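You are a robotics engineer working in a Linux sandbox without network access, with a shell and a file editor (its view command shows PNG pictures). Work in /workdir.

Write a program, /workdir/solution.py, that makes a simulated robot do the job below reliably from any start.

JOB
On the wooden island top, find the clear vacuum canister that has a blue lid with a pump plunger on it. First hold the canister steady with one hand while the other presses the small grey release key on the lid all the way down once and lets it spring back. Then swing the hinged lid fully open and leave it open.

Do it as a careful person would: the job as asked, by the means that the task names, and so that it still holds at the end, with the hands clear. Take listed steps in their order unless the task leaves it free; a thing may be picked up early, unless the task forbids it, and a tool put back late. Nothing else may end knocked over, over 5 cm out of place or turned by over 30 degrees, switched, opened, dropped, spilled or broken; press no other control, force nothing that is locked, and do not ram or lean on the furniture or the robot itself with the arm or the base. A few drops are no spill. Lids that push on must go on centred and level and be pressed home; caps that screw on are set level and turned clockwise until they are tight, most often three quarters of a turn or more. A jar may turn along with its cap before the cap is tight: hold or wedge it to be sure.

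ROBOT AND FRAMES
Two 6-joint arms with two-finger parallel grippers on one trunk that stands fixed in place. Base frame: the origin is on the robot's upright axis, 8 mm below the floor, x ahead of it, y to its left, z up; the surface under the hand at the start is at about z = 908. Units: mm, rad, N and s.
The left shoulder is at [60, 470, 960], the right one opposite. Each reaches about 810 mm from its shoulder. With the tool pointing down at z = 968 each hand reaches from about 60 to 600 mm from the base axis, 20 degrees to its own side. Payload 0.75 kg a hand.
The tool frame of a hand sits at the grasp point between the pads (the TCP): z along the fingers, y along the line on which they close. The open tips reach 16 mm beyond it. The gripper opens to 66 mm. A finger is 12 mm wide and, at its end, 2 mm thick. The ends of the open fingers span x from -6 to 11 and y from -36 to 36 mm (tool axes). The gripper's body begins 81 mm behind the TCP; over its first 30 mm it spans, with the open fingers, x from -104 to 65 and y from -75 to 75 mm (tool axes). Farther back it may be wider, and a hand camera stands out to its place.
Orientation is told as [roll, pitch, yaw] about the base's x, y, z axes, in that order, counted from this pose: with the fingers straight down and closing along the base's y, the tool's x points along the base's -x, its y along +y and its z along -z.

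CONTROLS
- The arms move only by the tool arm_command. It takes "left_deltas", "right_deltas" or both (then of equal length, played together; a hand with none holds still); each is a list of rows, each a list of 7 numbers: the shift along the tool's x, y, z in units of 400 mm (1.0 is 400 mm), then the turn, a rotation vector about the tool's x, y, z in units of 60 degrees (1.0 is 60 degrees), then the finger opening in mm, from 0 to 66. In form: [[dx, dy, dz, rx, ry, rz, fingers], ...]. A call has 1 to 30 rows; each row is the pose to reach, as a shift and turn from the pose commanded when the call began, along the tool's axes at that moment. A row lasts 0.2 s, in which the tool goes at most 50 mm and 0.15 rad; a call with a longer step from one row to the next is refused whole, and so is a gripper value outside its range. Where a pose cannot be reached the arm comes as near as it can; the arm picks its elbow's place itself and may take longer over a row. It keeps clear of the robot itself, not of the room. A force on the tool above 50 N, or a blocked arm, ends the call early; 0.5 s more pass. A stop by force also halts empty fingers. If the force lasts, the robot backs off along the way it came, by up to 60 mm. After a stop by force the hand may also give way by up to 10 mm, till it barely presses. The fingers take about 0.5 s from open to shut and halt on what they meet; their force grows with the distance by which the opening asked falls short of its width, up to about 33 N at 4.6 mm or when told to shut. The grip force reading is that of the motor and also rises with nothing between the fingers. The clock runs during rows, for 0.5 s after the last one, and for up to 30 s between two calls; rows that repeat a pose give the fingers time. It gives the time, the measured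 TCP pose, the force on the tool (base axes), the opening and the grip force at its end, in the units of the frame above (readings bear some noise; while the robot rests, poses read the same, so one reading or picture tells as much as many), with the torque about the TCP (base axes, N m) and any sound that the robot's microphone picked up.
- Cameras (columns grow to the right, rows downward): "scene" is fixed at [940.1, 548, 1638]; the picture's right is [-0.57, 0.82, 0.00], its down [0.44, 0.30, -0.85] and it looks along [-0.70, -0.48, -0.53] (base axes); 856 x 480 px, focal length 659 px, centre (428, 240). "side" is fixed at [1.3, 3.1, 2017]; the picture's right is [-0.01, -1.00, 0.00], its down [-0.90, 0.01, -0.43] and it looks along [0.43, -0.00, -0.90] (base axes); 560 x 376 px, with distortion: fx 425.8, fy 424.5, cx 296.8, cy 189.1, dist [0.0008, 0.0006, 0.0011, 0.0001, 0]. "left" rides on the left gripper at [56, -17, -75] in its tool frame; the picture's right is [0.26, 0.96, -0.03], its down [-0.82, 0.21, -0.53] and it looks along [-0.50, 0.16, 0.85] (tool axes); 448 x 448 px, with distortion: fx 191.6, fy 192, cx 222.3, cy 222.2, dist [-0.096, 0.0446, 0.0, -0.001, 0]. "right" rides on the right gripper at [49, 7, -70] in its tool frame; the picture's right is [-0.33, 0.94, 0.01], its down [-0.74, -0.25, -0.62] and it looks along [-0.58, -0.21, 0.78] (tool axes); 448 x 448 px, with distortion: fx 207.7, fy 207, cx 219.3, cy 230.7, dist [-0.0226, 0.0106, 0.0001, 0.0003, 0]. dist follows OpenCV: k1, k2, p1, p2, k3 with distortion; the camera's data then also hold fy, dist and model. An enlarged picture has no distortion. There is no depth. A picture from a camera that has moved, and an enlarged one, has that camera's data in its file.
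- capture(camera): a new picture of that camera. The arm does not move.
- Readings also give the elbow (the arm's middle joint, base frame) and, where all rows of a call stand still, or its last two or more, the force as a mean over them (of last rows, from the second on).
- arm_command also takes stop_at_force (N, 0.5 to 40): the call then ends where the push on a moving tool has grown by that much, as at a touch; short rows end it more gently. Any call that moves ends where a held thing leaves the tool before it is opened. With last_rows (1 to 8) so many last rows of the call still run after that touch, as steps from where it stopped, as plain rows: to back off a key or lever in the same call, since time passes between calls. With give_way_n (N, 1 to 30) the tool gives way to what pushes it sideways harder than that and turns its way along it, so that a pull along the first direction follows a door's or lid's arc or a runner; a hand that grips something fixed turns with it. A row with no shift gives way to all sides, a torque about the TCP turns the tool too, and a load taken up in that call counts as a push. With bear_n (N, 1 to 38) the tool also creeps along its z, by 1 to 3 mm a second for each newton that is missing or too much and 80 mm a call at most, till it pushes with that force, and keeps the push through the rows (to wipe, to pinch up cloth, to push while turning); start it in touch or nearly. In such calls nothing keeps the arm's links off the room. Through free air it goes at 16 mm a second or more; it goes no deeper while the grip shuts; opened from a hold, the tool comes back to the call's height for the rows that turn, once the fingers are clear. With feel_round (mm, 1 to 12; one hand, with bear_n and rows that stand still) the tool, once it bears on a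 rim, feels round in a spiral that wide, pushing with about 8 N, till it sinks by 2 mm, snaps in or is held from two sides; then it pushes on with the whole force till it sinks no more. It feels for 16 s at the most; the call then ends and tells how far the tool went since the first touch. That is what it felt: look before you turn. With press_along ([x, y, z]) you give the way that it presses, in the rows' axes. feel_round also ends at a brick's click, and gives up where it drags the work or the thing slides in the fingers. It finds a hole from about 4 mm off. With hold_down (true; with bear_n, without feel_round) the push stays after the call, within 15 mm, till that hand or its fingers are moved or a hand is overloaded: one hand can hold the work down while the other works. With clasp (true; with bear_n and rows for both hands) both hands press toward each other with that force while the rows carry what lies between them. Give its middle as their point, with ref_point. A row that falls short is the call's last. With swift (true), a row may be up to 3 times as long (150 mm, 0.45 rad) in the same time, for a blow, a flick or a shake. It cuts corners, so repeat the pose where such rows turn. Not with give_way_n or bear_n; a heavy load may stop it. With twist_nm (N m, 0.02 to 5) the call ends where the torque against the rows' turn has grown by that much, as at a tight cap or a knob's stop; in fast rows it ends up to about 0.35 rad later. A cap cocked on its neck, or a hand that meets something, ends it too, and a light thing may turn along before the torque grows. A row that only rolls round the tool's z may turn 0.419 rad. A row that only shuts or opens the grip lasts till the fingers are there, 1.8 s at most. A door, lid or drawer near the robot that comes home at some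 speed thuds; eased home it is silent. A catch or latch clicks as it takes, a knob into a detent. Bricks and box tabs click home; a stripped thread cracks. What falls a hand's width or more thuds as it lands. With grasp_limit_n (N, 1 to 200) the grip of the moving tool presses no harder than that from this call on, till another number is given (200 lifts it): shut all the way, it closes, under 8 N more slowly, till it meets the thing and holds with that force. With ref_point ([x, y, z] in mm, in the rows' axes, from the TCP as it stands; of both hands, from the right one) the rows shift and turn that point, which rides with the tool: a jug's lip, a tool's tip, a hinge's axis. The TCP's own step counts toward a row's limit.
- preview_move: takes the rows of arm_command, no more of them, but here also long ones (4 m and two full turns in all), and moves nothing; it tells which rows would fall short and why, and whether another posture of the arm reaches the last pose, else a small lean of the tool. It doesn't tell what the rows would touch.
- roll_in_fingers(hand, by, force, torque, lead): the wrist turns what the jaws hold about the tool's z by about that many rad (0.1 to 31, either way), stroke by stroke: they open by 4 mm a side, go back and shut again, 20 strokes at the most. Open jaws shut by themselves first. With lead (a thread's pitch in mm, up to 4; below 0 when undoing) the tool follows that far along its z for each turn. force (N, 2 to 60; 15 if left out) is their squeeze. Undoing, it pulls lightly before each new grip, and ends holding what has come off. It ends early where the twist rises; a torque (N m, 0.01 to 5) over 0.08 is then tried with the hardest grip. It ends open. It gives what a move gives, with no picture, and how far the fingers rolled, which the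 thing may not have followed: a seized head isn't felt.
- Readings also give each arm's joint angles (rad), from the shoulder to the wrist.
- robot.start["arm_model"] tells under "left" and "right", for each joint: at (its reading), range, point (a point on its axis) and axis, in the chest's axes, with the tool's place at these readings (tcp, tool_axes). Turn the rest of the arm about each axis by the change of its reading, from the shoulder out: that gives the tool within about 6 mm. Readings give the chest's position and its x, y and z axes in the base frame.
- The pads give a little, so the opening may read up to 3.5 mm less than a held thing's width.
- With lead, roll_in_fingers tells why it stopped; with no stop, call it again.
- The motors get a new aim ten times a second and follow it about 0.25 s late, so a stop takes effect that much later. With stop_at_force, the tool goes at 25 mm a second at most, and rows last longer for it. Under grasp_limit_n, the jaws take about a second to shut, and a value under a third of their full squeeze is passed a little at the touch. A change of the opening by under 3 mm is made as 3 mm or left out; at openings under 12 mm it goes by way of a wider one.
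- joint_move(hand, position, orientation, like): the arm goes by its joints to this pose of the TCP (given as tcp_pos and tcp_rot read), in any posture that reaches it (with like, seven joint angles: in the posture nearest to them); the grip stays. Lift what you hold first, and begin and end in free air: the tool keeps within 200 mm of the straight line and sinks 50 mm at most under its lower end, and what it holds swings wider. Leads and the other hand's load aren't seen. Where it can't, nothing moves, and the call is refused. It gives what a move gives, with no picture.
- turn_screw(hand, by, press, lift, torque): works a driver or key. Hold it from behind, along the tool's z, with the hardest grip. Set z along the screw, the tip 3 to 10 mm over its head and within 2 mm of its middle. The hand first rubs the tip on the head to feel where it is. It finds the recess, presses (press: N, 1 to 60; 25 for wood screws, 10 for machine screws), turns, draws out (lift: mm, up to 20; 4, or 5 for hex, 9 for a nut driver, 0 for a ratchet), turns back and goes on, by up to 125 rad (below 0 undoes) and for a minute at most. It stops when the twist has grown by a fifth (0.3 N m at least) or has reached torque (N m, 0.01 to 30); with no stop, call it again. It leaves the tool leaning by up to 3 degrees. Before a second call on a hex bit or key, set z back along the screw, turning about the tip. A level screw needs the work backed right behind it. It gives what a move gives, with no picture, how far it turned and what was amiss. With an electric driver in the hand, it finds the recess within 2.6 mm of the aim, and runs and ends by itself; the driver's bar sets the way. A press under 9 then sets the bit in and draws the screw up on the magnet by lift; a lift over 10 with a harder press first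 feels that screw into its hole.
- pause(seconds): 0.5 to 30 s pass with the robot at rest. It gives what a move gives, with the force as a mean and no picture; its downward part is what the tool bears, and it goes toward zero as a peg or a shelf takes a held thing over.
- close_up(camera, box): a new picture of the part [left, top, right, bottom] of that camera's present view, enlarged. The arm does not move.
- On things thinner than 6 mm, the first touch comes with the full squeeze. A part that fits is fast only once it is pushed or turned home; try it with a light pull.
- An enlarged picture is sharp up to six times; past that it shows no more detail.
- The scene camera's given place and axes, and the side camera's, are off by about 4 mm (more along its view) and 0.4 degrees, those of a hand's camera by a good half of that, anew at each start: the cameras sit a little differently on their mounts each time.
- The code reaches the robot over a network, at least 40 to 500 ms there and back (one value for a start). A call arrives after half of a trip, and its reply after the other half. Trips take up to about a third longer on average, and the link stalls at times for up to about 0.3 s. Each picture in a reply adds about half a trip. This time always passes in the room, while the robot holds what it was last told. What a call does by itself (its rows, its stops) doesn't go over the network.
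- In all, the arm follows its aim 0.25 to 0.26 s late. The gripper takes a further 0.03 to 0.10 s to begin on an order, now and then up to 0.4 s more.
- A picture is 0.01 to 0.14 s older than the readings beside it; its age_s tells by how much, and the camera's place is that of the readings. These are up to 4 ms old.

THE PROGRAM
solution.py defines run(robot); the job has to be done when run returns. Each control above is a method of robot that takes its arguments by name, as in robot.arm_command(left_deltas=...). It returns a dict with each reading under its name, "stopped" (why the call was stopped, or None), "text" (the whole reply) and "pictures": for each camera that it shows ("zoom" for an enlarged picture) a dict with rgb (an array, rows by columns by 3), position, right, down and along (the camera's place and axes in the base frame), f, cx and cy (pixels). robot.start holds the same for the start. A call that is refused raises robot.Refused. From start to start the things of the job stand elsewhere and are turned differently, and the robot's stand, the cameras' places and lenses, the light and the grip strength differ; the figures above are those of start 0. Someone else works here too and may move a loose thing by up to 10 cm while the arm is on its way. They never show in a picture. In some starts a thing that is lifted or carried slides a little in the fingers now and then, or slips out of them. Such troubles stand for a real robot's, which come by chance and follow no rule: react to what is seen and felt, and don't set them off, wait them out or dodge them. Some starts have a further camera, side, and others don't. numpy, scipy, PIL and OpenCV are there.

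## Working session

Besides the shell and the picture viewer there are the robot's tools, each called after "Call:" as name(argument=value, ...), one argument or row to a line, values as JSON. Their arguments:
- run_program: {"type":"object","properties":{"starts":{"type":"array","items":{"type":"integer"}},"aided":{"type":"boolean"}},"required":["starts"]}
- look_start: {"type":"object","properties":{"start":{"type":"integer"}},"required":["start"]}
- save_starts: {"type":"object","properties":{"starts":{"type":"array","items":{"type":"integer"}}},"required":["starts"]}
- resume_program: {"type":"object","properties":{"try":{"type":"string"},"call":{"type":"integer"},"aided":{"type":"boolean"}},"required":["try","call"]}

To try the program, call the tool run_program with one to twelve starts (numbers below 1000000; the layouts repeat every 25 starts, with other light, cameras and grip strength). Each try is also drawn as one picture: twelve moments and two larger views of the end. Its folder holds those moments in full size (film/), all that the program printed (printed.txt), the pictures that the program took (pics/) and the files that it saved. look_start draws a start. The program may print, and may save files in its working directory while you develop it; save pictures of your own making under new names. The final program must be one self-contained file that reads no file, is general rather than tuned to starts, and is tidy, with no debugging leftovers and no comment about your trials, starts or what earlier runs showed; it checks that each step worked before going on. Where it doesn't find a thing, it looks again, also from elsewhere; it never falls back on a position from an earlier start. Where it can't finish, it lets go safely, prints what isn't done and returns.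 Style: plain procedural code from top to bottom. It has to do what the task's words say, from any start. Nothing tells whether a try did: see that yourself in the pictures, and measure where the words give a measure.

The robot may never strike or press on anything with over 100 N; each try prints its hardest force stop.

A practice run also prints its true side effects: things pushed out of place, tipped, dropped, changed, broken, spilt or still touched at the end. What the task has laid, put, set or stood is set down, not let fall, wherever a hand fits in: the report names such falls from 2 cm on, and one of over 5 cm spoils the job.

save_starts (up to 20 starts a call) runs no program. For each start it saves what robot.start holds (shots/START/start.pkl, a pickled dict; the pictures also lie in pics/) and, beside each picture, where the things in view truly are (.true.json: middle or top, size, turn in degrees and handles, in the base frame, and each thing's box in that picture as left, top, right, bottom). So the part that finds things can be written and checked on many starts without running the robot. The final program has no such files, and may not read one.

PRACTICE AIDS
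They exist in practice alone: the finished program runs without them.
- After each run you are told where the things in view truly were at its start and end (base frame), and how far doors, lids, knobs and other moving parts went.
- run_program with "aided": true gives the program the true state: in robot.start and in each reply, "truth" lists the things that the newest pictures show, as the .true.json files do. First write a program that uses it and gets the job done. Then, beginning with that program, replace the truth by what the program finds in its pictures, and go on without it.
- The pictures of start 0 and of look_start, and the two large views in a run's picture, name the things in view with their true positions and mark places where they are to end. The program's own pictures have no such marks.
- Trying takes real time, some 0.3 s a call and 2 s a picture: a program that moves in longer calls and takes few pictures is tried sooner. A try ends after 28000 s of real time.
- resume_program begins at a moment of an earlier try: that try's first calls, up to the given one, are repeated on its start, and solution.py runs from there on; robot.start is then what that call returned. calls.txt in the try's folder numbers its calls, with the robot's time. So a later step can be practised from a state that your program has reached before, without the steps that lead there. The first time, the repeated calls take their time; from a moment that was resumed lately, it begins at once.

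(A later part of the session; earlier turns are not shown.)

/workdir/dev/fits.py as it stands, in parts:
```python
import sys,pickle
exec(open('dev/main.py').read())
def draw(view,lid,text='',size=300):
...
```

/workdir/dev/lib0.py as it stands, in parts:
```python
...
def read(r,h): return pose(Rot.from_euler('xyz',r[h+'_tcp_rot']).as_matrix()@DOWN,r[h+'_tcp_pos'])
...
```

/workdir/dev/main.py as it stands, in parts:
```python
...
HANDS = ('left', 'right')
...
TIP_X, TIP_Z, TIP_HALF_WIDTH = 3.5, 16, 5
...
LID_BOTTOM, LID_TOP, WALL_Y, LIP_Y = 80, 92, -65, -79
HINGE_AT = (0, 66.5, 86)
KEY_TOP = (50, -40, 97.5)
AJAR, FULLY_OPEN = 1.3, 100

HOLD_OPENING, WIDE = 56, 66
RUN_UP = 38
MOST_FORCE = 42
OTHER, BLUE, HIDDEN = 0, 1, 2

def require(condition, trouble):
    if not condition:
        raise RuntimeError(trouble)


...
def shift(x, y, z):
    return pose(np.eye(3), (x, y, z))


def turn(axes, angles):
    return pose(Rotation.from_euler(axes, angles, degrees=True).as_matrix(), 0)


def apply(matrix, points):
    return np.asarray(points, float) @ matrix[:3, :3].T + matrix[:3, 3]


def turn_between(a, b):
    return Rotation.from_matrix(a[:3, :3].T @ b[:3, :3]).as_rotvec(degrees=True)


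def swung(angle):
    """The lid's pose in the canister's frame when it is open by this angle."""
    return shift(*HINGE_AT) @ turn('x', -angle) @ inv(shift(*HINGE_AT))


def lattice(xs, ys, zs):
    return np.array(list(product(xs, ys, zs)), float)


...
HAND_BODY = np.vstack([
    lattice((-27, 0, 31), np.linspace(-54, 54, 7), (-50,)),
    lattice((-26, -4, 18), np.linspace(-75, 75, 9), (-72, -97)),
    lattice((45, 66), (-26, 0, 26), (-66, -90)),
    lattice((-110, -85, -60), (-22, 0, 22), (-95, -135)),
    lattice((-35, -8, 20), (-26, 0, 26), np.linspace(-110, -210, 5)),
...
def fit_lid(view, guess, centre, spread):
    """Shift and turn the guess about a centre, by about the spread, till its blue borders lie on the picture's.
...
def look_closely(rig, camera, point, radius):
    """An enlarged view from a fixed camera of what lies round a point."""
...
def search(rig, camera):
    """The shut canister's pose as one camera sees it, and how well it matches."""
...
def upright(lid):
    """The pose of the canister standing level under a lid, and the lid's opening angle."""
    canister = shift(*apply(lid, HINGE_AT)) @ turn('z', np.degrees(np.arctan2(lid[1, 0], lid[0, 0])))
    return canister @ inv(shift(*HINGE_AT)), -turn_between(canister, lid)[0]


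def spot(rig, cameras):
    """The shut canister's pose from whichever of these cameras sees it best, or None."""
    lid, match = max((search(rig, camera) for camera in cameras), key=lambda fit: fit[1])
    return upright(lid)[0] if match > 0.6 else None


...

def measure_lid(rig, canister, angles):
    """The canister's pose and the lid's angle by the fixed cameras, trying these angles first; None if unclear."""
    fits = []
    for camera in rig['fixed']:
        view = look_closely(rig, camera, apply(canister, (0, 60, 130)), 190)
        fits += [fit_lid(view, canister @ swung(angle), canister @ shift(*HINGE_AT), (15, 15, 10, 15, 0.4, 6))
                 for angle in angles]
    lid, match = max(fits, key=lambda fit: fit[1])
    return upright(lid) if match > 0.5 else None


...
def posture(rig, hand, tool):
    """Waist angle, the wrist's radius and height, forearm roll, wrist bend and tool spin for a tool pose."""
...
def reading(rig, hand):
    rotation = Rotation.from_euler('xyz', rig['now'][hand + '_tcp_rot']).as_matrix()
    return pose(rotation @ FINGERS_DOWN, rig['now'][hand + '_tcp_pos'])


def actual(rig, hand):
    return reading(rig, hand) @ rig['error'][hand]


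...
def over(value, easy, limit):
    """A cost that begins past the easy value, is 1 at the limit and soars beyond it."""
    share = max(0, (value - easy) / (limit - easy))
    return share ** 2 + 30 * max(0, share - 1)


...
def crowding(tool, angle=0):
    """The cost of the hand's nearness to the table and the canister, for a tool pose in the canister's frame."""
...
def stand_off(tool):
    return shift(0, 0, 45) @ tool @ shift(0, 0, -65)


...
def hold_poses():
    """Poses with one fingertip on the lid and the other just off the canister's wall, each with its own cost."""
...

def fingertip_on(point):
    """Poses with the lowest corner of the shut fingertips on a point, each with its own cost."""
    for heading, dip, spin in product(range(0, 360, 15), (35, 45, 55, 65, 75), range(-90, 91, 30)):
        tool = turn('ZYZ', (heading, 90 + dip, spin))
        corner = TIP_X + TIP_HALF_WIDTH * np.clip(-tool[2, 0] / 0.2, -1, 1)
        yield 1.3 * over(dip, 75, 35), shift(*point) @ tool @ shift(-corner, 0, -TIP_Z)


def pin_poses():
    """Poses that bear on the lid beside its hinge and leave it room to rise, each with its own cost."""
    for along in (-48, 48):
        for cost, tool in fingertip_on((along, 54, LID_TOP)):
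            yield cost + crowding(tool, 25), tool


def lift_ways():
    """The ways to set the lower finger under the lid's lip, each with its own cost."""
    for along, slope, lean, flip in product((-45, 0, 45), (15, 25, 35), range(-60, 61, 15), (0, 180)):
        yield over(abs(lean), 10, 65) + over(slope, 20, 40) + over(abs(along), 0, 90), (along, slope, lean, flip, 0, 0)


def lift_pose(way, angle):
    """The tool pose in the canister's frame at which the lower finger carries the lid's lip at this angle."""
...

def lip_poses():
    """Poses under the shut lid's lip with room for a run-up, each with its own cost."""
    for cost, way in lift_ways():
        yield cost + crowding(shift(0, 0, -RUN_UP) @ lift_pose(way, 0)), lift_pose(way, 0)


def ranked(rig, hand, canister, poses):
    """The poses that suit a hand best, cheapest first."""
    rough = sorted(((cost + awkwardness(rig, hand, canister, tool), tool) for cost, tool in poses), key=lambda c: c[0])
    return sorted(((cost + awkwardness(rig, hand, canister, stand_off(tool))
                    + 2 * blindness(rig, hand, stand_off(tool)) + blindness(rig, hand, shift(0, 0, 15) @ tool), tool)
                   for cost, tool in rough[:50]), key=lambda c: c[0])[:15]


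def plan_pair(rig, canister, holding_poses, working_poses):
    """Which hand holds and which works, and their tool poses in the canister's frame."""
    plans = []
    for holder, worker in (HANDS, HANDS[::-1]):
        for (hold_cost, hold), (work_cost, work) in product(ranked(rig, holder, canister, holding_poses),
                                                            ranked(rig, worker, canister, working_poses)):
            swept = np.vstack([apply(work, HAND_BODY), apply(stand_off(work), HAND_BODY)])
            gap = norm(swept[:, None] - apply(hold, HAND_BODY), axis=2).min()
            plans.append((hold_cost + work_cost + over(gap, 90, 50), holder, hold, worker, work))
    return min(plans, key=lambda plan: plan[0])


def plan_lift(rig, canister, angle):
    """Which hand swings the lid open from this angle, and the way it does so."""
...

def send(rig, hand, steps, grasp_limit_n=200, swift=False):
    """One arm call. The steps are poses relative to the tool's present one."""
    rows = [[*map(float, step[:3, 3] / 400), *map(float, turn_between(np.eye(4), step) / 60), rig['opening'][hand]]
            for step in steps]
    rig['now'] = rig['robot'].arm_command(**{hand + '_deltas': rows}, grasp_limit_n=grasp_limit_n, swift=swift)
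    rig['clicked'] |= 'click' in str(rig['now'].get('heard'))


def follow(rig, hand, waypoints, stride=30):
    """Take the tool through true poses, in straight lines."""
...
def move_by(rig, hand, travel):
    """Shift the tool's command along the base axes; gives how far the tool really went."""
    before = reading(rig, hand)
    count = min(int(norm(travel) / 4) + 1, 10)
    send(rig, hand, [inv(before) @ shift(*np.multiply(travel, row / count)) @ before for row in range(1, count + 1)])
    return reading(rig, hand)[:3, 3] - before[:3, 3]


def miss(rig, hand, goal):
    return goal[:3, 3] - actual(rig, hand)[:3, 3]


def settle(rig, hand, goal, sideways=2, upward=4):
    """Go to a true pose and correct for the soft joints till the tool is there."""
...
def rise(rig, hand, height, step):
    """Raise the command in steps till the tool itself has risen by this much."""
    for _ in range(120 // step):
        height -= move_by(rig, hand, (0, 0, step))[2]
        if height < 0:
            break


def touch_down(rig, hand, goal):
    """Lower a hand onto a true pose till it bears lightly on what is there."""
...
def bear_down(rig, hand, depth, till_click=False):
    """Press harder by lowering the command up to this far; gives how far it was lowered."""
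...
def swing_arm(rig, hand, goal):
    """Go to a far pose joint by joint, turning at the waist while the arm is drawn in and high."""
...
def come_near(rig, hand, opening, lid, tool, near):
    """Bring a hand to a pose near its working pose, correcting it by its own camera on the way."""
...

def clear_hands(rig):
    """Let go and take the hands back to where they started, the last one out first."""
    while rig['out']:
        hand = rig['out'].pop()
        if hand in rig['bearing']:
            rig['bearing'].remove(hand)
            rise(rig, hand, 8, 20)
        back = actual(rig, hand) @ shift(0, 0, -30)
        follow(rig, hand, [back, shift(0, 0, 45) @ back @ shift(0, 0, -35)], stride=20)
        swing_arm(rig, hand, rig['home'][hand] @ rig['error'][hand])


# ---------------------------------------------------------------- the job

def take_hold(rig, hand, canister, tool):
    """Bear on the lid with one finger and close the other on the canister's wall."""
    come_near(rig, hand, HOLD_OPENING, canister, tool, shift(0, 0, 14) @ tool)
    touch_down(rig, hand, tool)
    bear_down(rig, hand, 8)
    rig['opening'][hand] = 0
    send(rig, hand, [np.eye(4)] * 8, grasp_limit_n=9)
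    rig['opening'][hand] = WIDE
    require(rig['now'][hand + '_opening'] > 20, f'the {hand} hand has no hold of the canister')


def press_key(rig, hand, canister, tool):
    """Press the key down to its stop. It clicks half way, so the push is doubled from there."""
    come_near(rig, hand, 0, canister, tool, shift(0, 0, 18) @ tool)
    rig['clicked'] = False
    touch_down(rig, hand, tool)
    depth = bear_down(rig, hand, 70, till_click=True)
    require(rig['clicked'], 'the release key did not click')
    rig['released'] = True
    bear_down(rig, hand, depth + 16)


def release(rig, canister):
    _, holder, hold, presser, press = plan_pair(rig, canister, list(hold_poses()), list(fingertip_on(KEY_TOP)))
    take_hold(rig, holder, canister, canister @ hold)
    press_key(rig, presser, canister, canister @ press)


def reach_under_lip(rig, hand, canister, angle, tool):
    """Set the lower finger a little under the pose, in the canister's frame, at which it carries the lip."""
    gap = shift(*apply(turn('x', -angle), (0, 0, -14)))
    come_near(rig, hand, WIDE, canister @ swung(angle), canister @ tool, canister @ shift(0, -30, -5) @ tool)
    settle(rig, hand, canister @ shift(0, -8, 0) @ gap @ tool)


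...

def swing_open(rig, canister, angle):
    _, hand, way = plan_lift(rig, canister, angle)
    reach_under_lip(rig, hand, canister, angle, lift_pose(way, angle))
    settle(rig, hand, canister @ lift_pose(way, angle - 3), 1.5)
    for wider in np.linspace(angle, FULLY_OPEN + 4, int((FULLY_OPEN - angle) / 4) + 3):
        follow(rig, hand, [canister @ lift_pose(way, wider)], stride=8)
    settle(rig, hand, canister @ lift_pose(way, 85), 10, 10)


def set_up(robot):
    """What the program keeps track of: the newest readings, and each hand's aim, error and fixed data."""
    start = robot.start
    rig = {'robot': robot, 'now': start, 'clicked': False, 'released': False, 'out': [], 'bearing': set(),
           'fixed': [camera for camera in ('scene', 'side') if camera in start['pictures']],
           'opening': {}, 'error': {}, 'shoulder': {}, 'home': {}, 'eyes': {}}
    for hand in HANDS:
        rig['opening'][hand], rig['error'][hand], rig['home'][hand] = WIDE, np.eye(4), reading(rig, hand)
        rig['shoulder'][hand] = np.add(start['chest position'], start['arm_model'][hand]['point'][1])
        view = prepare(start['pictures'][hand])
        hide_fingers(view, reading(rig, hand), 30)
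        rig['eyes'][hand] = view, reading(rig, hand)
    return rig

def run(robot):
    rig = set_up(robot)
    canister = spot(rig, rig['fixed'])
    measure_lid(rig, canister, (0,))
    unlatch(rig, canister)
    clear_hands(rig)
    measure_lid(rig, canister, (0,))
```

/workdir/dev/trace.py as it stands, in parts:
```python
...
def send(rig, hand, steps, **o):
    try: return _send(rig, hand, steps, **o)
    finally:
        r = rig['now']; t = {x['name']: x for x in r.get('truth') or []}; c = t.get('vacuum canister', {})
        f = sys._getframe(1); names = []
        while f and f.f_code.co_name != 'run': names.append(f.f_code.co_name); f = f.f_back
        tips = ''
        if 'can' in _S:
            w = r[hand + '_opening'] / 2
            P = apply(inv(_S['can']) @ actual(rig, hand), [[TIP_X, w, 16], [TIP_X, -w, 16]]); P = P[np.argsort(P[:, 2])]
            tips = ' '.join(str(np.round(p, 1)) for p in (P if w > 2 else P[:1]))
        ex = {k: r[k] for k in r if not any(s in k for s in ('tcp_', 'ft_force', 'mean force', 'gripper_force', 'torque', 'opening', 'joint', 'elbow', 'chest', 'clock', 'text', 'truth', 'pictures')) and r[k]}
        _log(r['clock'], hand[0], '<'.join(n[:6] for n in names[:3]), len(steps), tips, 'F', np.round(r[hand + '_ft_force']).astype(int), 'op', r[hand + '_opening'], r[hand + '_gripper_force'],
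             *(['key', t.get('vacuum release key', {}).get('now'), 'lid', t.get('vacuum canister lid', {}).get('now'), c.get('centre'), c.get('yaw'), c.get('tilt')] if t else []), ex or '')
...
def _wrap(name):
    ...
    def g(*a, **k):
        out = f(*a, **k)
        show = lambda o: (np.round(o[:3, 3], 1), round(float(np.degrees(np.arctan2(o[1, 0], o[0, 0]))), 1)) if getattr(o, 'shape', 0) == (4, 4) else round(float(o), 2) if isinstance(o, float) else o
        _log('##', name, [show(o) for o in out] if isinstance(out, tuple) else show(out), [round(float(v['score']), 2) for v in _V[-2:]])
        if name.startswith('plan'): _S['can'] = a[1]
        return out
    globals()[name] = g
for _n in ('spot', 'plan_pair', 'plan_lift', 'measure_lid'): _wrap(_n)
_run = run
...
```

```bash
cd /workdir && cp dev/main.py dev/main_v2.py && python3 - <<'E'
import re
s=open('dev/main.py').read()
def cut(name):
    global s
    m=re.search(r'^def '+name+r'\(.*?(?=^def |^# -----|\Z)',s,re.S|re.M); return m
def put(name,new):
    global s
    m=cut(name); s=s[:m.start()]+(new.strip('\n')+'\n\n\n' if new else '')+s[m.end():]
s=s.replace("""AJAR, FULLY_OPEN = 1.3, 100

HOLD_OPENING, WIDE = 56, 66
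RUN_UP = 38
MOST_FORCE = 42
""","""AJAR, FULLY_OPEN = 1.2, 100

HOLD_OPENING, WIDE = 56, 66
MOST_FORCE, FREE_LID_LOAD = 42, 3
TAP_STROKES = (80, 110, 149, 149)
""")
put('pin_poses','')
put('lip_poses','''
def run_up(tool):
    """The pose from which a tap on the lip starts: as low as the upper finger allows."""
    upper_tip = apply(tool, lattice((TIP_X,), (-WIDE / 2, WIDE / 2), (TIP_Z,)))[:, 2].max()
    return shift(0, 0, LID_TOP + 3 - upper_tip) @ tool


def tap_poses():
    """Poses under the shut lid's lip with room for a run-up, each with its own cost."""
    for cost, way in lift_ways():
        yield 2 * cost + crowding(run_up(lift_pose(way, 0))), lift_pose(way, 0)
''')
put('plan_pair','''
def plan_release(rig, canister):
    """Which hand holds and which presses, and their tool poses in the canister's frame."""
    plans = []
    for holder, presser in (HANDS, HANDS[::-1]):
        for (hold_cost, hold), (press_cost, press) in product(ranked(rig, holder, canister, hold_poses()),
                                                              ranked(rig, presser, canister, press_poses())):
            swept = np.vstack([apply(press, HAND_BODY), apply(stand_off(press), HAND_BODY)])
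            gap = norm(swept[:, None] - apply(hold, HAND_BODY), axis=2).min()
            plans.append((hold_cost + press_cost + over(gap, 90, 50), holder, hold, presser, press))
    return min(plans, key=lambda plan: plan[0])


def plan_tap(rig, canister):
    """Which hand taps the lip, and its tool pose in the canister's frame."""
    return min(((*ranked(rig, hand, canister, tap_poses())[0], hand) for hand in HANDS), key=lambda plan: plan[0])
''')
put('fingertip_on','''
def press_poses():
    """Poses with the lowest corner of the shut fingertips on the key, each with its own cost."""
    for heading, dip, spin in product(range(0, 360, 15), (35, 45, 55, 65, 75), range(-90, 91, 30)):
        tool = turn('ZYZ', (heading, 90 + dip, spin))
        corner = TIP_X + TIP_HALF_WIDTH * np.clip(-tool[2, 0] / 0.2, -1, 1)
        yield 1.3 * over(dip, 75, 35), shift(*KEY_TOP) @ tool @ shift(-corner, 0, -TIP_Z)
''')
put('measure_lid','''
def measure_lid(rig, canister, angles, least_match):
    """The canister's pose and the lid's angle by the fixed cameras, starting from these angles; None if unclear."""
    fits = []
    for camera in rig['fixed']:
        view = look_closely(rig, camera, apply(canister, (0, 60, 130)), 190)
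        fits += [fit_lid(view, canister @ swung(angle), canister @ shift(*HINGE_AT), (15, 15, 10, 15, 0.4, 6))
                 for angle in angles]
    lid, match = max(fits, key=lambda fit: fit[1])
    return upright(lid) if match > least_match else None
''')
put('send','''
def send(rig, hand, steps, grasp_limit_n=200, swift=False):
    """One arm call. The steps are poses relative to the tool's present one."""
    rows = [[*map(float, step[:3, 3] / 400), *map(float, turn_between(np.eye(4), step) / 60), rig['opening'][hand]]
            for step in steps]
    rig['now'] = rig['robot'].arm_command(**{hand + '_deltas': rows}, grasp_limit_n=grasp_limit_n, swift=swift)
    rig['clicked'] |= 'click' in str(rig['now'].get('heard'))
    require(not rig['now']['stopped'], rig['now']['stopped'])
''')
put('clear_hands','''
def clear_hands(rig):
    """Let go and take the hands back to where they started, the last one out first."""
    for hand in rig['out'][::-1]:
        if hand in rig['bearing']:
            rise(rig, hand, 8, 20)
            rig['bearing'].remove(hand)
        back = actual(rig, hand) @ shift(0, 0, -30)
        follow(rig, hand, [back, shift(0, 0, 45) @ back @ shift(0, 0, -35)], stride=20)
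        rig['error'][hand] = np.eye(4)
        swing_arm(rig, hand, rig['home'][hand])
        rig['out'].remove(hand)
''')
s=s.replace('''def take_hold(''','''def locate(rig, last):
    """The canister's pose and the lid's angle. Looks where it last stood, then all over, then from either hand."""
    seen = last is not None and measure_lid(rig, last, np.linspace(0, FULLY_OPEN, 4), 0.65)
    if seen:
        return seen
    canister = spot(rig, rig['fixed'])
    for hand, side in zip(HANDS, (1, -1)):
        if canister is None:
            rig['out'].append(hand)
            swing_arm(rig, hand, shift(0, -200 * side, 40) @ rig['home'][hand] @ turn('ZY', (40 * side, -15)))
            canister = spot(rig, [hand])
            clear_hands(rig)
    require(canister is not None, 'the canister is nowhere to be seen')
    return measure_lid(rig, canister, (0,), 0.5) or (canister, 0)


def take_hold(''')
put('release','''
def release(rig, canister):
    """Hold the canister with one hand and press the key with the other."""
    _, holder, hold, presser, press = plan_release(rig, canister)
    take_hold(rig, holder, canister, canister @ hold)
    come_near(rig, presser, 0, canister, canister @ press, canister @ shift(0, 0, 18) @ press)
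    require(rig['now'][holder + '_opening'] > 20, f'the {holder} hand has lost its hold of the canister')
    press_key(rig, presser, canister @ press)
''')
put('press_key','''
def press_key(rig, hand, tool):
    """Press the key down to its stop. It clicks half way, so the push is doubled from there."""
    rig['clicked'] = False
    touch_down(rig, hand, tool)
    depth = bear_down(rig, hand, 70, till_click=True)
    require(rig['clicked'], 'the release key did not click')
    rig['released'] = True
    bear_down(rig, hand, depth + 16)
''')
put('unlatch','''
def lower_lip(rig, hand, canister, tool):
    """Set the lip down again, with the fingertip drawn back so that it passes the canister's rim."""
    move_by(rig, hand, -5 * canister[:3, 1])
    settle(rig, hand, canister @ shift(0, -7, -8) @ tool, 6, 6)


def weigh_lip(rig, hand, tool):
    """Raise the lip a little; gives how much more the hand then bears than it did on its way up to it."""
    free, laden = [], []
    for _ in range(40):
        rising = move_by(rig, hand, (0, 0, 3))[2] > 1.5
        height, load = -miss(rig, hand, tool)[2], -rig['now'][hand + '_ft_force'][2]
        if rising and height < -5:
            free.append(load)
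        if rising and height > 10:
            laden.append(load)
        if len(laden) == 4:
            break
    require(free and laden, f'the {hand} hand could not feel the weight of the lid')
    return np.median(laden) - np.median(free[-4:])


def tap_lip(rig, canister, stroke):
    """Free a stiff catch by a short, quick tap under the lip, which the canister is too heavy to follow."""
    _, tool, hand = plan_tap(rig, canister)
    reach_under_lip(rig, hand, canister, 0, tool, 14)
    settle(rig, hand, canister @ shift(0, -2, 0) @ run_up(tool))
    rise(rig, hand, 2, 4)
    before = reading(rig, hand)
    send(rig, hand, [inv(before) @ shift(0, 0, z) @ before for z in (stroke, 72 - 0.3 * stroke)], swift=True)
    lower_lip(rig, hand, canister, tool)
''')
put('reach_under_lip','''
def reach_under_lip(rig, hand, canister, angle, tool, gap):
    """Set the lower finger this far under the pose, in the canister's frame, at which it carries the lip."""
    come_near(rig, hand, WIDE, canister @ swung(angle), canister @ tool, canister @ shift(0, -30, -5) @ tool)
    settle(rig, hand, canister @ shift(*apply(turn('x', -angle), (0, -8, -gap))) @ tool, 3)
''')
put('swing_open','''
def swing_open(rig, canister, angle):
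    """Carry the lip round the hinge to the lid's stop. Gives up, with False, if the canister comes up with the lid."""
    _, hand, way = plan_lift(rig, canister, angle)
    tool = lift_pose(way, angle)
    reach_under_lip(rig, hand, canister, angle, tool, 14)
    if angle < AJAR:
        settle(rig, hand, canister @ shift(0, -1, -24) @ tool)
        if weigh_lip(rig, hand, canister @ tool) > FREE_LID_LOAD:
            lower_lip(rig, hand, canister, tool)
            return False
        angle = 9
    else:
        settle(rig, hand, canister @ lift_pose(way, angle - 3), 1.5)
    for step, wider in enumerate(np.linspace(angle, FULLY_OPEN + 4, int((FULLY_OPEN - angle) / 4) + 3)):
        follow(rig, hand, [canister @ lift_pose(way, wider)], stride=8)
        seen = step == 4 and measure_lid(rig, canister, (angle, wider), 0.5)
        require(not seen or seen[1] > wider - 12, 'the lid has slipped off the finger')
    settle(rig, hand, canister @ lift_pose(way, 85), 10, 10)
    return True
''')
put('run','''
def run(robot):
    rig = set_up(robot)
    canister, strokes = None, []
    for _ in range(14):
        try:
            clear_hands(rig)
            canister, angle = locate(rig, canister)
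            if not rig['released']:
                release(rig, canister)
            elif angle > FULLY_OPEN - 3:
                print(f'Done: the key was pressed and the lid stands open by {angle:.0f} degrees.')
                return
            elif angle < AJAR and strokes:
                tap_lip(rig, canister, strokes.pop(0))
            elif not swing_open(rig, canister, angle):
                print('The catch is stiff, so the lip gets a tap.')
                strokes = list(TAP_STROKES)
        except (RuntimeError, robot.Refused) as trouble:
            print(f'Starting this step again: {trouble}')
    try:
        clear_hands(rig)
    except (RuntimeError, robot.Refused) as trouble:
        print(f'The hands are not clear: {trouble}')
    print('Not done: the lid was not seen fully open.' if rig['released'] else
          'Not done: the key is not pressed and the lid is not open.')
''')
open('dev/main.py','w').write(s.rstrip('\n')+'\n')
t=open('dev/trace.py').read()
t=t.replace("('spot', 'plan_pair', 'plan_lift', 'measure_lid')","('spot', 'plan_release', 'plan_tap', 'plan_lift', 'measure_lid', 'weigh_lip')")
t=t.replace("[round(float(v['score']), 2) for v in _V[-2:]])","[round(float(v['score']), 2) for v in _V[-2:]], _S.get('true', ''))")
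t=t.replace("        tips = ''\n","        tips = ''\n        if t: _S['true'] = ('true', t.get('vacuum canister lid', {}).get('now'), c.get('centre'), c.get('yaw'), c.get('tilt'))\n")
open('dev/trace.py','w').write(t)
E
cat > dev/tplan.py <<'E'
import json,pickle,time,types,sys
from multiprocessing import Pool
exec(open('dev/main.py').read())
np.set_printoptions(suppress=True,linewidth=200)
I=lambda a:','.join(str(int(round(x))) for x in a)
def one(i):
    s=pickle.load(open(f'shots/{i}/start.pkl','rb'))
    c=[t for t in json.load(open(f'shots/{i}/pics/000_side.true.json'))['things'] if t['name']=='vacuum canister'][0]
    rig=set_up(types.SimpleNamespace(start=s));C=shift(*(np.array(c['centre'])-[0,0,40]))@turn('z',c['yaw'])
    t=time.time();cost,ho,H,pr,P=plan_release(rig,C);c2,T,li=plan_tap(rig,C);cl,l2,way=plan_lift(rig,C,0)
    d=lambda h,T:(lambda q:I([np.hypot(*q[1:3]),q[4],-np.degrees(np.arcsin(T[2,2])),np.degrees(np.arctan2(T[0,2],T[1,2]))]))(posture(rig,h,C@T))
    return f"{i} {I([*C[:2,3],c['yaw']])} H {cost:.1f}{ho[0]} {d(ho,H)} P {d(pr,P)} | tap {c2:.1f}{li[0]} x{T[0,3]:.0f} {d(li,T)} | L {cl:.1f}{l2[0]} {I(way)} {time.time()-t:.0f}s"
if __name__=='__main__':
    for l in Pool(4).map(one,range(25)): print(l)
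E
OMP_NUM_THREADS=1 python3 dev/tplan.py; cat dev/main.py dev/trace.py > solution.py
```

```text
0 474,55,-157 H 2.0r 485,35,38,-141 P 473,45,55,-15 | tap 0.8l x-4 397,33,25,0 | L 1.7l 45,25,-45,180,15,0 3s
1 442,-52,-169 H 1.7r 400,46,34,-162 P 524,50,55,-30 | tap 1.1l x-4 459,36,25,0 | L 2.8l 45,25,0,0,15,0 3s
2 516,55,-121 H 2.5l 490,51,45,45 P 532,39,45,-75 | tap 1.4l x8 425,39,24,-16 | L 1.8r 45,25,-45,0,15,0 4s
3 481,16,-117 H 2.2l 460,44,38,51 P 522,51,55,-90 | tap 1.6l x4 421,30,25,0 | L 1.4r 45,25,-30,0,15,0 3s
4 500,36,-174 H 1.5r 476,38,34,-162 P 492,46,55,-30 | tap 1.2l x1 434,35,24,-16 | L 1.5l 45,25,-15,0,0,0 3s
5 501,32,-32 H 2.4l 468,37,52,115 P 531,40,45,0 | tap 1.3r x8 467,35,24,-16 | L 1.9l -45,25,60,180,0,0 3s
6 466,83,-159 H 2.2r 472,30,30,-145 P 442,40,55,-30 | tap 1.1l x-4 377,38,25,0 | L 1.4l 45,25,0,0,0,0 3s
7 470,-106,154 H 2.4r 392,32,45,-180 P 533,37,45,-60 | tap 2.5l x50 499,41,21,-32 | L 2.8l 45,25,-30,0,15,0 3s
8 474,-54,171 H 1.8r 453,47,45,-180 P 531,50,55,-45 | tap 1.5l x1 502,45,24,-16 | L 2.1l 45,15,-15,0,15,0 3s
9 436,-33,-29 H 2.1l 429,32,35,90 P 489,48,55,0 | tap 1.3r x8 390,40,24,-16 | L 1.4r -45,25,30,0,15,0 3s
10 515,23,-161 H 2.0r 471,37,30,-145 P 513,48,55,-30 | tap 0.8l x-4 453,38,25,0 | L 2.3l 45,25,0,0,15,0 3s
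11 478,18,-55 H 2.4l 475,41,55,90 P 516,52,45,-45 | tap 1.3r x-8 460,42,24,16 | L 1.7l -45,25,45,180,0,0 3s
12 475,-59,25 H 4.9l 526,58,30,125 P 559,65,45,30 | tap 2.4r x-50 420,56,21,32 | L 1.9r -45,25,30,180,0,0 3s
13 449,-8,11 H 3.9l 490,58,34,108 P 527,47,45,30 | tap 1.8r x-46 416,48,24,16 | L 1.6r -45,25,15,180,0,0 3s
14 396,74,46 H 4.5r 491,42,52,65 P 504,60,45,-135 | tap 3.9r x-50 502,64,21,32 | L 3.3r -45,25,45,180,-15,0 3s
15 476,-13,-25 H 2.5l 481,38,52,115 P 504,43,45,0 | tap 1.2r x4 414,26,25,0 | L 2.3r -45,15,-15,180,15,0 3s
16 453,112,158 H 1.2r 516,30,43,-159 P 447,58,55,-30 | tap 2.3l x50 371,57,21,-32 | L 1.7l 45,25,-30,0,0,0 4s
17 448,14,-5 H 3.1l 441,37,43,111 P 528,46,45,15 | tap 1.5r x-42 427,43,25,0 | L 1.8r -45,25,0,180,15,0 3s
18 529,207,13 H 29.4r 574,25,30,55 P 565,79,35,-165 | tap 3.5r x-50 577,26,21,32 | L 4.0l -45,35,60,180,0,20 3s
19 530,14,-138 H 3.2l 518,50,35,30 P 520,36,45,-105 | tap 1.5l x-8 442,28,24,16 | L 2.7r 45,25,-45,0,0,0 3s
20 460,-18,-50 H 1.9l 456,33,43,111 P 493,46,55,-15 | tap 1.2r x-8 407,35,24,16 | L 1.3l -45,25,45,180,0,0 4s
21 451,-51,21 H 4.2l 504,51,38,129 P 535,58,45,30 | tap 2.4r x-46 441,65,24,16 | L 2.0r -45,25,30,180,0,0 3s
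22 500,-73,-139 H 2.7l 539,49,30,35 P 485,48,55,-75 | tap 1.6l x53 490,30,24,-16 | L 1.1r 45,25,-30,0,0,-20 3s
23 523,35,-159 H 2.1r 493,40,30,-145 P 516,50,55,-30 | tap 0.9l x-4 452,37,25,0 | L 2.4l 0,15,0,0,15,0 3s
24 485,-60,179 H 2.0r 394,35,34,-162 P 508,34,45,-45 | tap 1.6l x1 489,34,24,-16 | L 2.9l 45,15,-15,0,15,0 2s
```

Call:
run_program(
  starts=[10,11,12,14,15,33],
  aided=true,
)

```text
start 10: the program ran to its end; ended at 157 s after 144 calls; force stops 0; side effects: none; picture: runs/018_start10/film.png
truly, at the start (base frame, mm): vacuum canister middle [515.0, 23.0, 938.0], turned -161.0 degrees; vacuum release key middle [454.0, 44.0, 993.0], slid to -0.0 (shut 0.0, open 3.0); vacuum canister lid middle [513.0, 29.0, 986.0], turned to -0.0 degrees (shut 0.0, open 100.0); green shaker lid middle [564.0, -323.0, 1090.0], turned -96.0 degrees; kitchen scale tare button middle [491.0, -572.0, 917.0], slid to -0.0 (shut 0.0, open 2.0); green shaker bottle middle [564.0, -323.0, 981.0], turned -96.0 degrees; kitchen scale middle [583.0, -526.0, 907.0], turned -96.0 degrees; island right drawer middle [406.0, -522.0, 756.0], slid to 0.0 (shut 0.0, open 300.0); protein tub lid middle [692.0, -352.0, 1014.0], turned -96.0 degrees; juice glass middle [615.0, -695.0, 941.0], turned -96.0 degrees
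truly, at the end (base frame, mm): vacuum canister middle [516.0, 11.0, 938.0], turned -156.0 degrees; vacuum release key middle [509.0, -95.0, 1088.0], slid to -0.0 (shut 0.0, open 3.0); vacuum canister lid middle [549.0, -63.0, 1056.0], turned to 100.0 degrees (shut 0.0, open 100.0); green shaker lid middle [564.0, -323.0, 1090.0], turned -96.0 degrees; kitchen scale tare button middle [491.0, -572.0, 917.0], slid to -0.0 (shut 0.0, open 2.0); green shaker bottle middle [564.0, -323.0, 981.0], turned -96.0 degrees; kitchen scale middle [583.0, -526.0, 907.0], turned -96.0 degrees; island right drawer middle [406.0, -522.0, 756.0], slid to 0.0 (shut 0.0, open 300.0); protein tub lid middle [692.0, -352.0, 1014.0], turned -96.0 degrees; juice glass middle [615.0, -695.0, 941.0], turned -96.0 degrees; vacuum pump plunger middle [588.0, -152.0, 1033.0], slid to -0.0 (shut 0.0, open 40.0)
truly, parts that move: vacuum release key slides from 0 (shut) to 3 (open) mm: -0 at the start, -0 to 3 on the way, -0 at the end; vacuum canister lid turns from 0 (shut) to 100 (open) degrees: -0 at the start, -0 to 100 on the way, 100 at the end; kitchen scale tare button slides from 0 (shut) to 2 (open) mm: -0 at the start, -0 to -0 on the way, -0 at the end; island right drawer slides from 0 (shut) to 300 (open) mm: 0 at the start, 0 to 0 on the way, 0 at the end; vacuum pump plunger slides from 0 (shut) to 40 (open) mm: -0 at the start, -0 to -0 on the way, -0 at the end; island left drawer slides from 0 (shut) to 300 (open) mm: 0 at the start, 0 to 0 on the way, 0 at the end
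Done: the key was pressed and the lid stands open by 100 degrees.

start 11: the program ran to its end; ended at 165 s after 127 calls; force stops 0; side effects: none; picture: runs/018_start11/film.png
truly, at the start (base frame, mm): vacuum canister middle [478.0, 18.0, 945.0], turned -55.0 degrees; vacuum release key middle [473.0, -46.0, 1000.0], slid to -0.0 (shut 0.0, open 3.0); vacuum canister lid middle [473.0, 14.0, 993.0], turned to -0.0 degrees (shut 0.0, open 100.0); kitchen scale tare button middle [608.0, -535.0, 924.0], slid to -0.0 (shut 0.0, open 2.0); green shaker lid middle [684.0, -288.0, 1096.0], turned -97.0 degrees
truly, at the end (base frame, mm): vacuum canister middle [485.0, 28.0, 945.0], turned -62.0 degrees; vacuum release key middle [592.0, 29.0, 1095.0], slid to -0.0 (shut 0.0, open 3.0); vacuum canister lid middle [557.0, 67.0, 1062.0], turned to 100.0 degrees (shut 0.0, open 100.0); kitchen scale tare button middle [608.0, -535.0, 924.0], slid to -0.0 (shut 0.0, open 2.0); green shaker lid middle [684.0, -288.0, 1096.0], turned -97.0 degrees
truly, parts that move: vacuum release key slides from 0 (shut) to 3 (open) mm: -0 at the start, -0 to 3 on the way, -0 at the end; vacuum canister lid turns from 0 (shut) to 100 (open) degrees: -0 at the start, -0 to 100 on the way, 100 at the end; kitchen scale tare button slides from 0 (shut) to 2 (open) mm: -0 at the start, -0 to -0 on the way, -0 at the end; vacuum pump plunger slides from 0 (shut) to 40 (open) mm: -0 at the start, -0 to -0 on the way, -0 at the end; island left drawer slides from 0 (shut) to 300 (open) mm: 0 at the start, 0 to 0 on the way, 0 at the end
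Done: the key was pressed and the lid stands open by 100 degrees.

start 12: the program ran to its end; ended at 547 s after 490 calls; force stops 6, the hardest at 50 N; side effects: none; picture: runs/018_start12/film.png
truly, at the start (base frame, mm): vacuum canister middle [475.0, -59.0, 940.0], turned 25.0 degrees; vacuum release key middle [537.0, -74.0, 995.0], slid to -0.0 (shut 0.0, open 3.0); vacuum canister lid middle [477.0, -64.0, 989.0], turned to -0.0 degrees (shut 0.0, open 100.0); green shaker lid middle [576.0, -529.0, 1092.0], turned -97.0 degrees; green shaker bottle middle [576.0, -529.0, 983.0], turned -97.0 degrees; powder scoop middle [590.0, -391.0, 908.0], turned -91.0 degrees; protein tub lid middle [703.0, -559.0, 1016.0], turned -97.0 degrees
truly, at the end (base frame, mm): vacuum canister middle [467.0, -39.0, 940.0], turned 15.0 degrees; vacuum release key middle [491.0, 63.0, 1091.0], slid to -0.0 (shut 0.0, open 3.0); vacuum canister lid middle [446.0, 38.0, 1058.0], turned to 99.1 degrees (shut 0.0, open 100.0); green shaker lid middle [576.0, -529.0, 1092.0], turned -97.0 degrees; green shaker bottle middle [576.0, -529.0, 983.0], turned -97.0 degrees; vacuum pump plunger middle [420.0, 132.0, 1037.0], slid to -0.0 (shut 0.0, open 40.0); powder scoop middle [590.0, -391.0, 908.0], turned -91.0 degrees; protein tub lid middle [703.0, -559.0, 1016.0], turned -97.0 degrees
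truly, parts that move: vacuum release key slides from 0 (shut) to 3 (open) mm: -0 at the start, -0 to 3 on the way, -0 at the end; vacuum canister lid turns from 0 (shut) to 100 (open) degrees: -0 at the start, -0 to 99.1 on the way, 99.1 at the end; vacuum pump plunger slides from 0 (shut) to 40 (open) mm: -0 at the start, -0 to -0 on the way, -0 at the end; island left drawer slides from 0 (shut) to 300 (open) mm: 0 at the start, 0 to 0 on the way, 0 at the end
Starting this step again: stopped in row 6 (right hand): the force on the tool passed its limit at 50 N (the readings are from after the stop); the commanded pose is now the measured one
Starting this step again: stopped in row 5 (right hand): the force on the tool passed its limit at 50 N (the readings are from after the stop); the commanded pose is now the measured one
Starting this step again: stopped in row 5 (right hand): the force on the tool passed its limit at 50 N (the readings are from after the stop); the commanded pose is now the measured one
Starting this step again: stopped in row 4 (right hand): the force on the tool passed its limit at 50 N (the readings are from after the stop); the commanded pose is now the measured one
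Starting this step again: stopped in row 5 (right hand): the force on the tool passed its limit at 50 N (the readings are from after the stop); the commanded pose is now the measured one
Starting this step again: stopped in row 5 (right hand): the force on the tool passed its limit at 50 N (the readings are from after the stop); the commanded pose is now the measured one
The catch is stiff, so the lip gets a tap.
Done: the key was pressed and the lid stands open by 99 degrees.

start 14: the program ran to its end; ended at 320 s after 161 calls; force stops 0; side effects: vacuum box lid was not taken as far as it goes; picture: runs/018_start14/film.png
truly, at the start (base frame, mm): vacuum canister middle [396.0, 74.0, 949.0], turned 46.0 degrees; vacuum release key middle [459.0, 82.0, 1004.0], slid to -0.0 (shut 0.0, open 3.0); vacuum canister lid middle [400.0, 69.0, 997.0], turned to -0.0 degrees (shut 0.0, open 100.0); green shaker lid middle [592.0, -493.0, 1101.0], turned -94.0 degrees; green shaker bottle middle [592.0, -493.0, 992.0], turned -94.0 degrees; powder scoop middle [600.0, -355.0, 917.0], turned -88.0 degrees; vacuum pump plunger middle [396.0, 74.0, 1097.0], slid to -0.0 (shut 0.0, open 40.0); protein tub lid middle [721.0, -517.0, 1025.0], turned -94.0 degrees
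truly, at the end (base frame, mm): vacuum canister middle [399.0, 72.0, 949.0], turned 45.0 degrees; vacuum release key middle [462.0, 80.0, 1004.0], slid to -0.0 (shut 0.0, open 3.0); vacuum canister lid middle [403.0, 68.0, 997.0], turned to -0.0 degrees (shut 0.0, open 100.0); green shaker lid middle [592.0, -493.0, 1101.0], turned -94.0 degrees; green shaker bottle middle [592.0, -493.0, 992.0], turned -94.0 degrees; powder scoop middle [600.0, -355.0, 917.0], turned -88.0 degrees; vacuum pump plunger middle [399.0, 72.0, 1097.0], slid to -0.0 (shut 0.0, open 40.0); protein tub lid middle [721.0, -517.0, 1025.0], turned -94.0 degrees
truly, parts that move: vacuum release key slides from 0 (shut) to 3 (open) mm: -0 at the start, -0 to 3 on the way, -0 at the end; vacuum canister lid turns from 0 (shut) to 100 (open) degrees: -0 at the start, -0 to -0 on the way, -0 at the end; vacuum pump plunger slides from 0 (shut) to 40 (open) mm: -0 at the start, -0 to -0 on the way, -0 at the end; island left drawer slides from 0 (shut) to 300 (open) mm: 0 at the start, 0 to 0 on the way, 0 at the end
Starting this step again: the right hand does not see the lid where it was
Starting this step again: the right hand does not see the lid where it was
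Starting this step again: the right hand does not see the lid where it was
Starting this step again: the right hand does not see the lid where it was
Starting this step again: the right hand does not see the lid where it was
Starting this step again: the right hand does not see the lid where it was
Starting this step again: the right hand does not see the lid where it was
Starting this step again: the right hand does not see the lid where it was
Starting this step again: the right hand does not see the lid where it was
Starting this step again: the right hand does not see the lid where it was
Starting this step again: the right hand does not see the lid where it was
Starting this step again: the right hand does not see the lid where it was
Starting this step again: the right hand does not see the lid where it was
Not done: the lid was not seen fully open.

start 15: the program ran to its end; ended at 216 s after 179 calls; force stops 0; side effects: none; picture: runs/018_start15/film.png
truly, at the start (base frame, mm): vacuum canister middle [476.0, -13.0, 943.0], turned -25.0 degrees; vacuum release key middle [504.0, -70.0, 998.0], slid to -0.0 (shut 0.0, open 3.0); vacuum canister lid middle [473.0, -18.0, 991.0], turned to -0.0 degrees (shut 0.0, open 100.0); green shaker lid middle [681.0, -407.0, 1094.0], turned -86.0 degrees; green shaker bottle middle [681.0, -407.0, 985.0], turned -86.0 degrees
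truly, at the end (base frame, mm): vacuum canister middle [478.0, 8.0, 943.0], turned -34.0 degrees; vacuum release key middle [572.0, 59.0, 1092.0], slid to -0.0 (shut 0.0, open 3.0); vacuum canister lid middle [523.0, 76.0, 1060.0], turned to 100.0 degrees (shut 0.0, open 100.0); green shaker lid middle [681.0, -407.0, 1094.0], turned -86.0 degrees; green shaker bottle middle [681.0, -407.0, 985.0], turned -86.0 degrees; vacuum pump plunger middle [577.0, 156.0, 1037.0], slid to -0.0 (shut 0.0, open 40.0)
truly, parts that move: vacuum release key slides from 0 (shut) to 3 (open) mm: -0 at the start, -0 to 3 on the way, -0 at the end; vacuum canister lid turns from 0 (shut) to 100 (open) degrees: -0 at the start, -0 to 100 on the way, 100 at the end; vacuum pump plunger slides from 0 (shut) to 40 (open) mm: -0 at the start, -0 to -0 on the way, -0 at the end; island left drawer slides from 0 (shut) to 300 (open) mm: 0 at the start, 0 to 0 on the way, 0 at the end
Starting this step again: the lid has slipped off the finger
Done: the key was pressed and the lid stands open by 99 degrees.

start 33: the program ran to its end; ended at 285 s after 237 calls; force stops 0; side effects: none; picture: runs/018_start33/film.png
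truly, at the start (base frame, mm): vacuum canister middle [474.0, -54.0, 933.0], turned 171.0 degrees; vacuum release key middle [431.0, -6.0, 988.0], slid to -0.0 (shut 0.0, open 3.0); vacuum canister lid middle [475.0, -48.0, 981.0], turned to -0.0 degrees (shut 0.0, open 100.0); green shaker lid middle [694.0, -409.0, 1084.0], turned -87.0 degrees; green shaker bottle middle [694.0, -409.0, 975.0], turned -87.0 degrees
truly, at the end (base frame, mm): vacuum canister middle [468.0, -54.0, 933.0], turned 175.0 degrees; vacuum release key middle [409.0, -143.0, 1083.0], slid to -0.0 (shut 0.0, open 3.0); vacuum canister lid middle [460.0, -135.0, 1050.0], turned to 100.0 degrees (shut 0.0, open 100.0); vacuum pump plunger middle [451.0, -232.0, 1027.0], slid to -0.0 (shut 0.0, open 40.0); green shaker lid middle [694.0, -409.0, 1084.0], turned -87.0 degrees; green shaker bottle middle [694.0, -409.0, 975.0], turned -87.0 degrees
truly, parts that move: vacuum release key slides from 0 (shut) to 3 (open) mm: -0 at the start, -0 to 3 on the way, -0 at the end; vacuum canister lid turns from 0 (shut) to 100 (open) degrees: -0 at the start, -0 to 100 on the way, 100 at the end; vacuum pump plunger slides from 0 (shut) to 40 (open) mm: -0 at the start, -0 to -0 on the way, -0 at the end; island left drawer slides from 0 (shut) to 300 (open) mm: 0 at the start, 0 to 0 on the way, 0 at the end
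The catch is stiff, so the lip gets a tap.
Done: the key was pressed and the lid stands open by 100 degrees.
```

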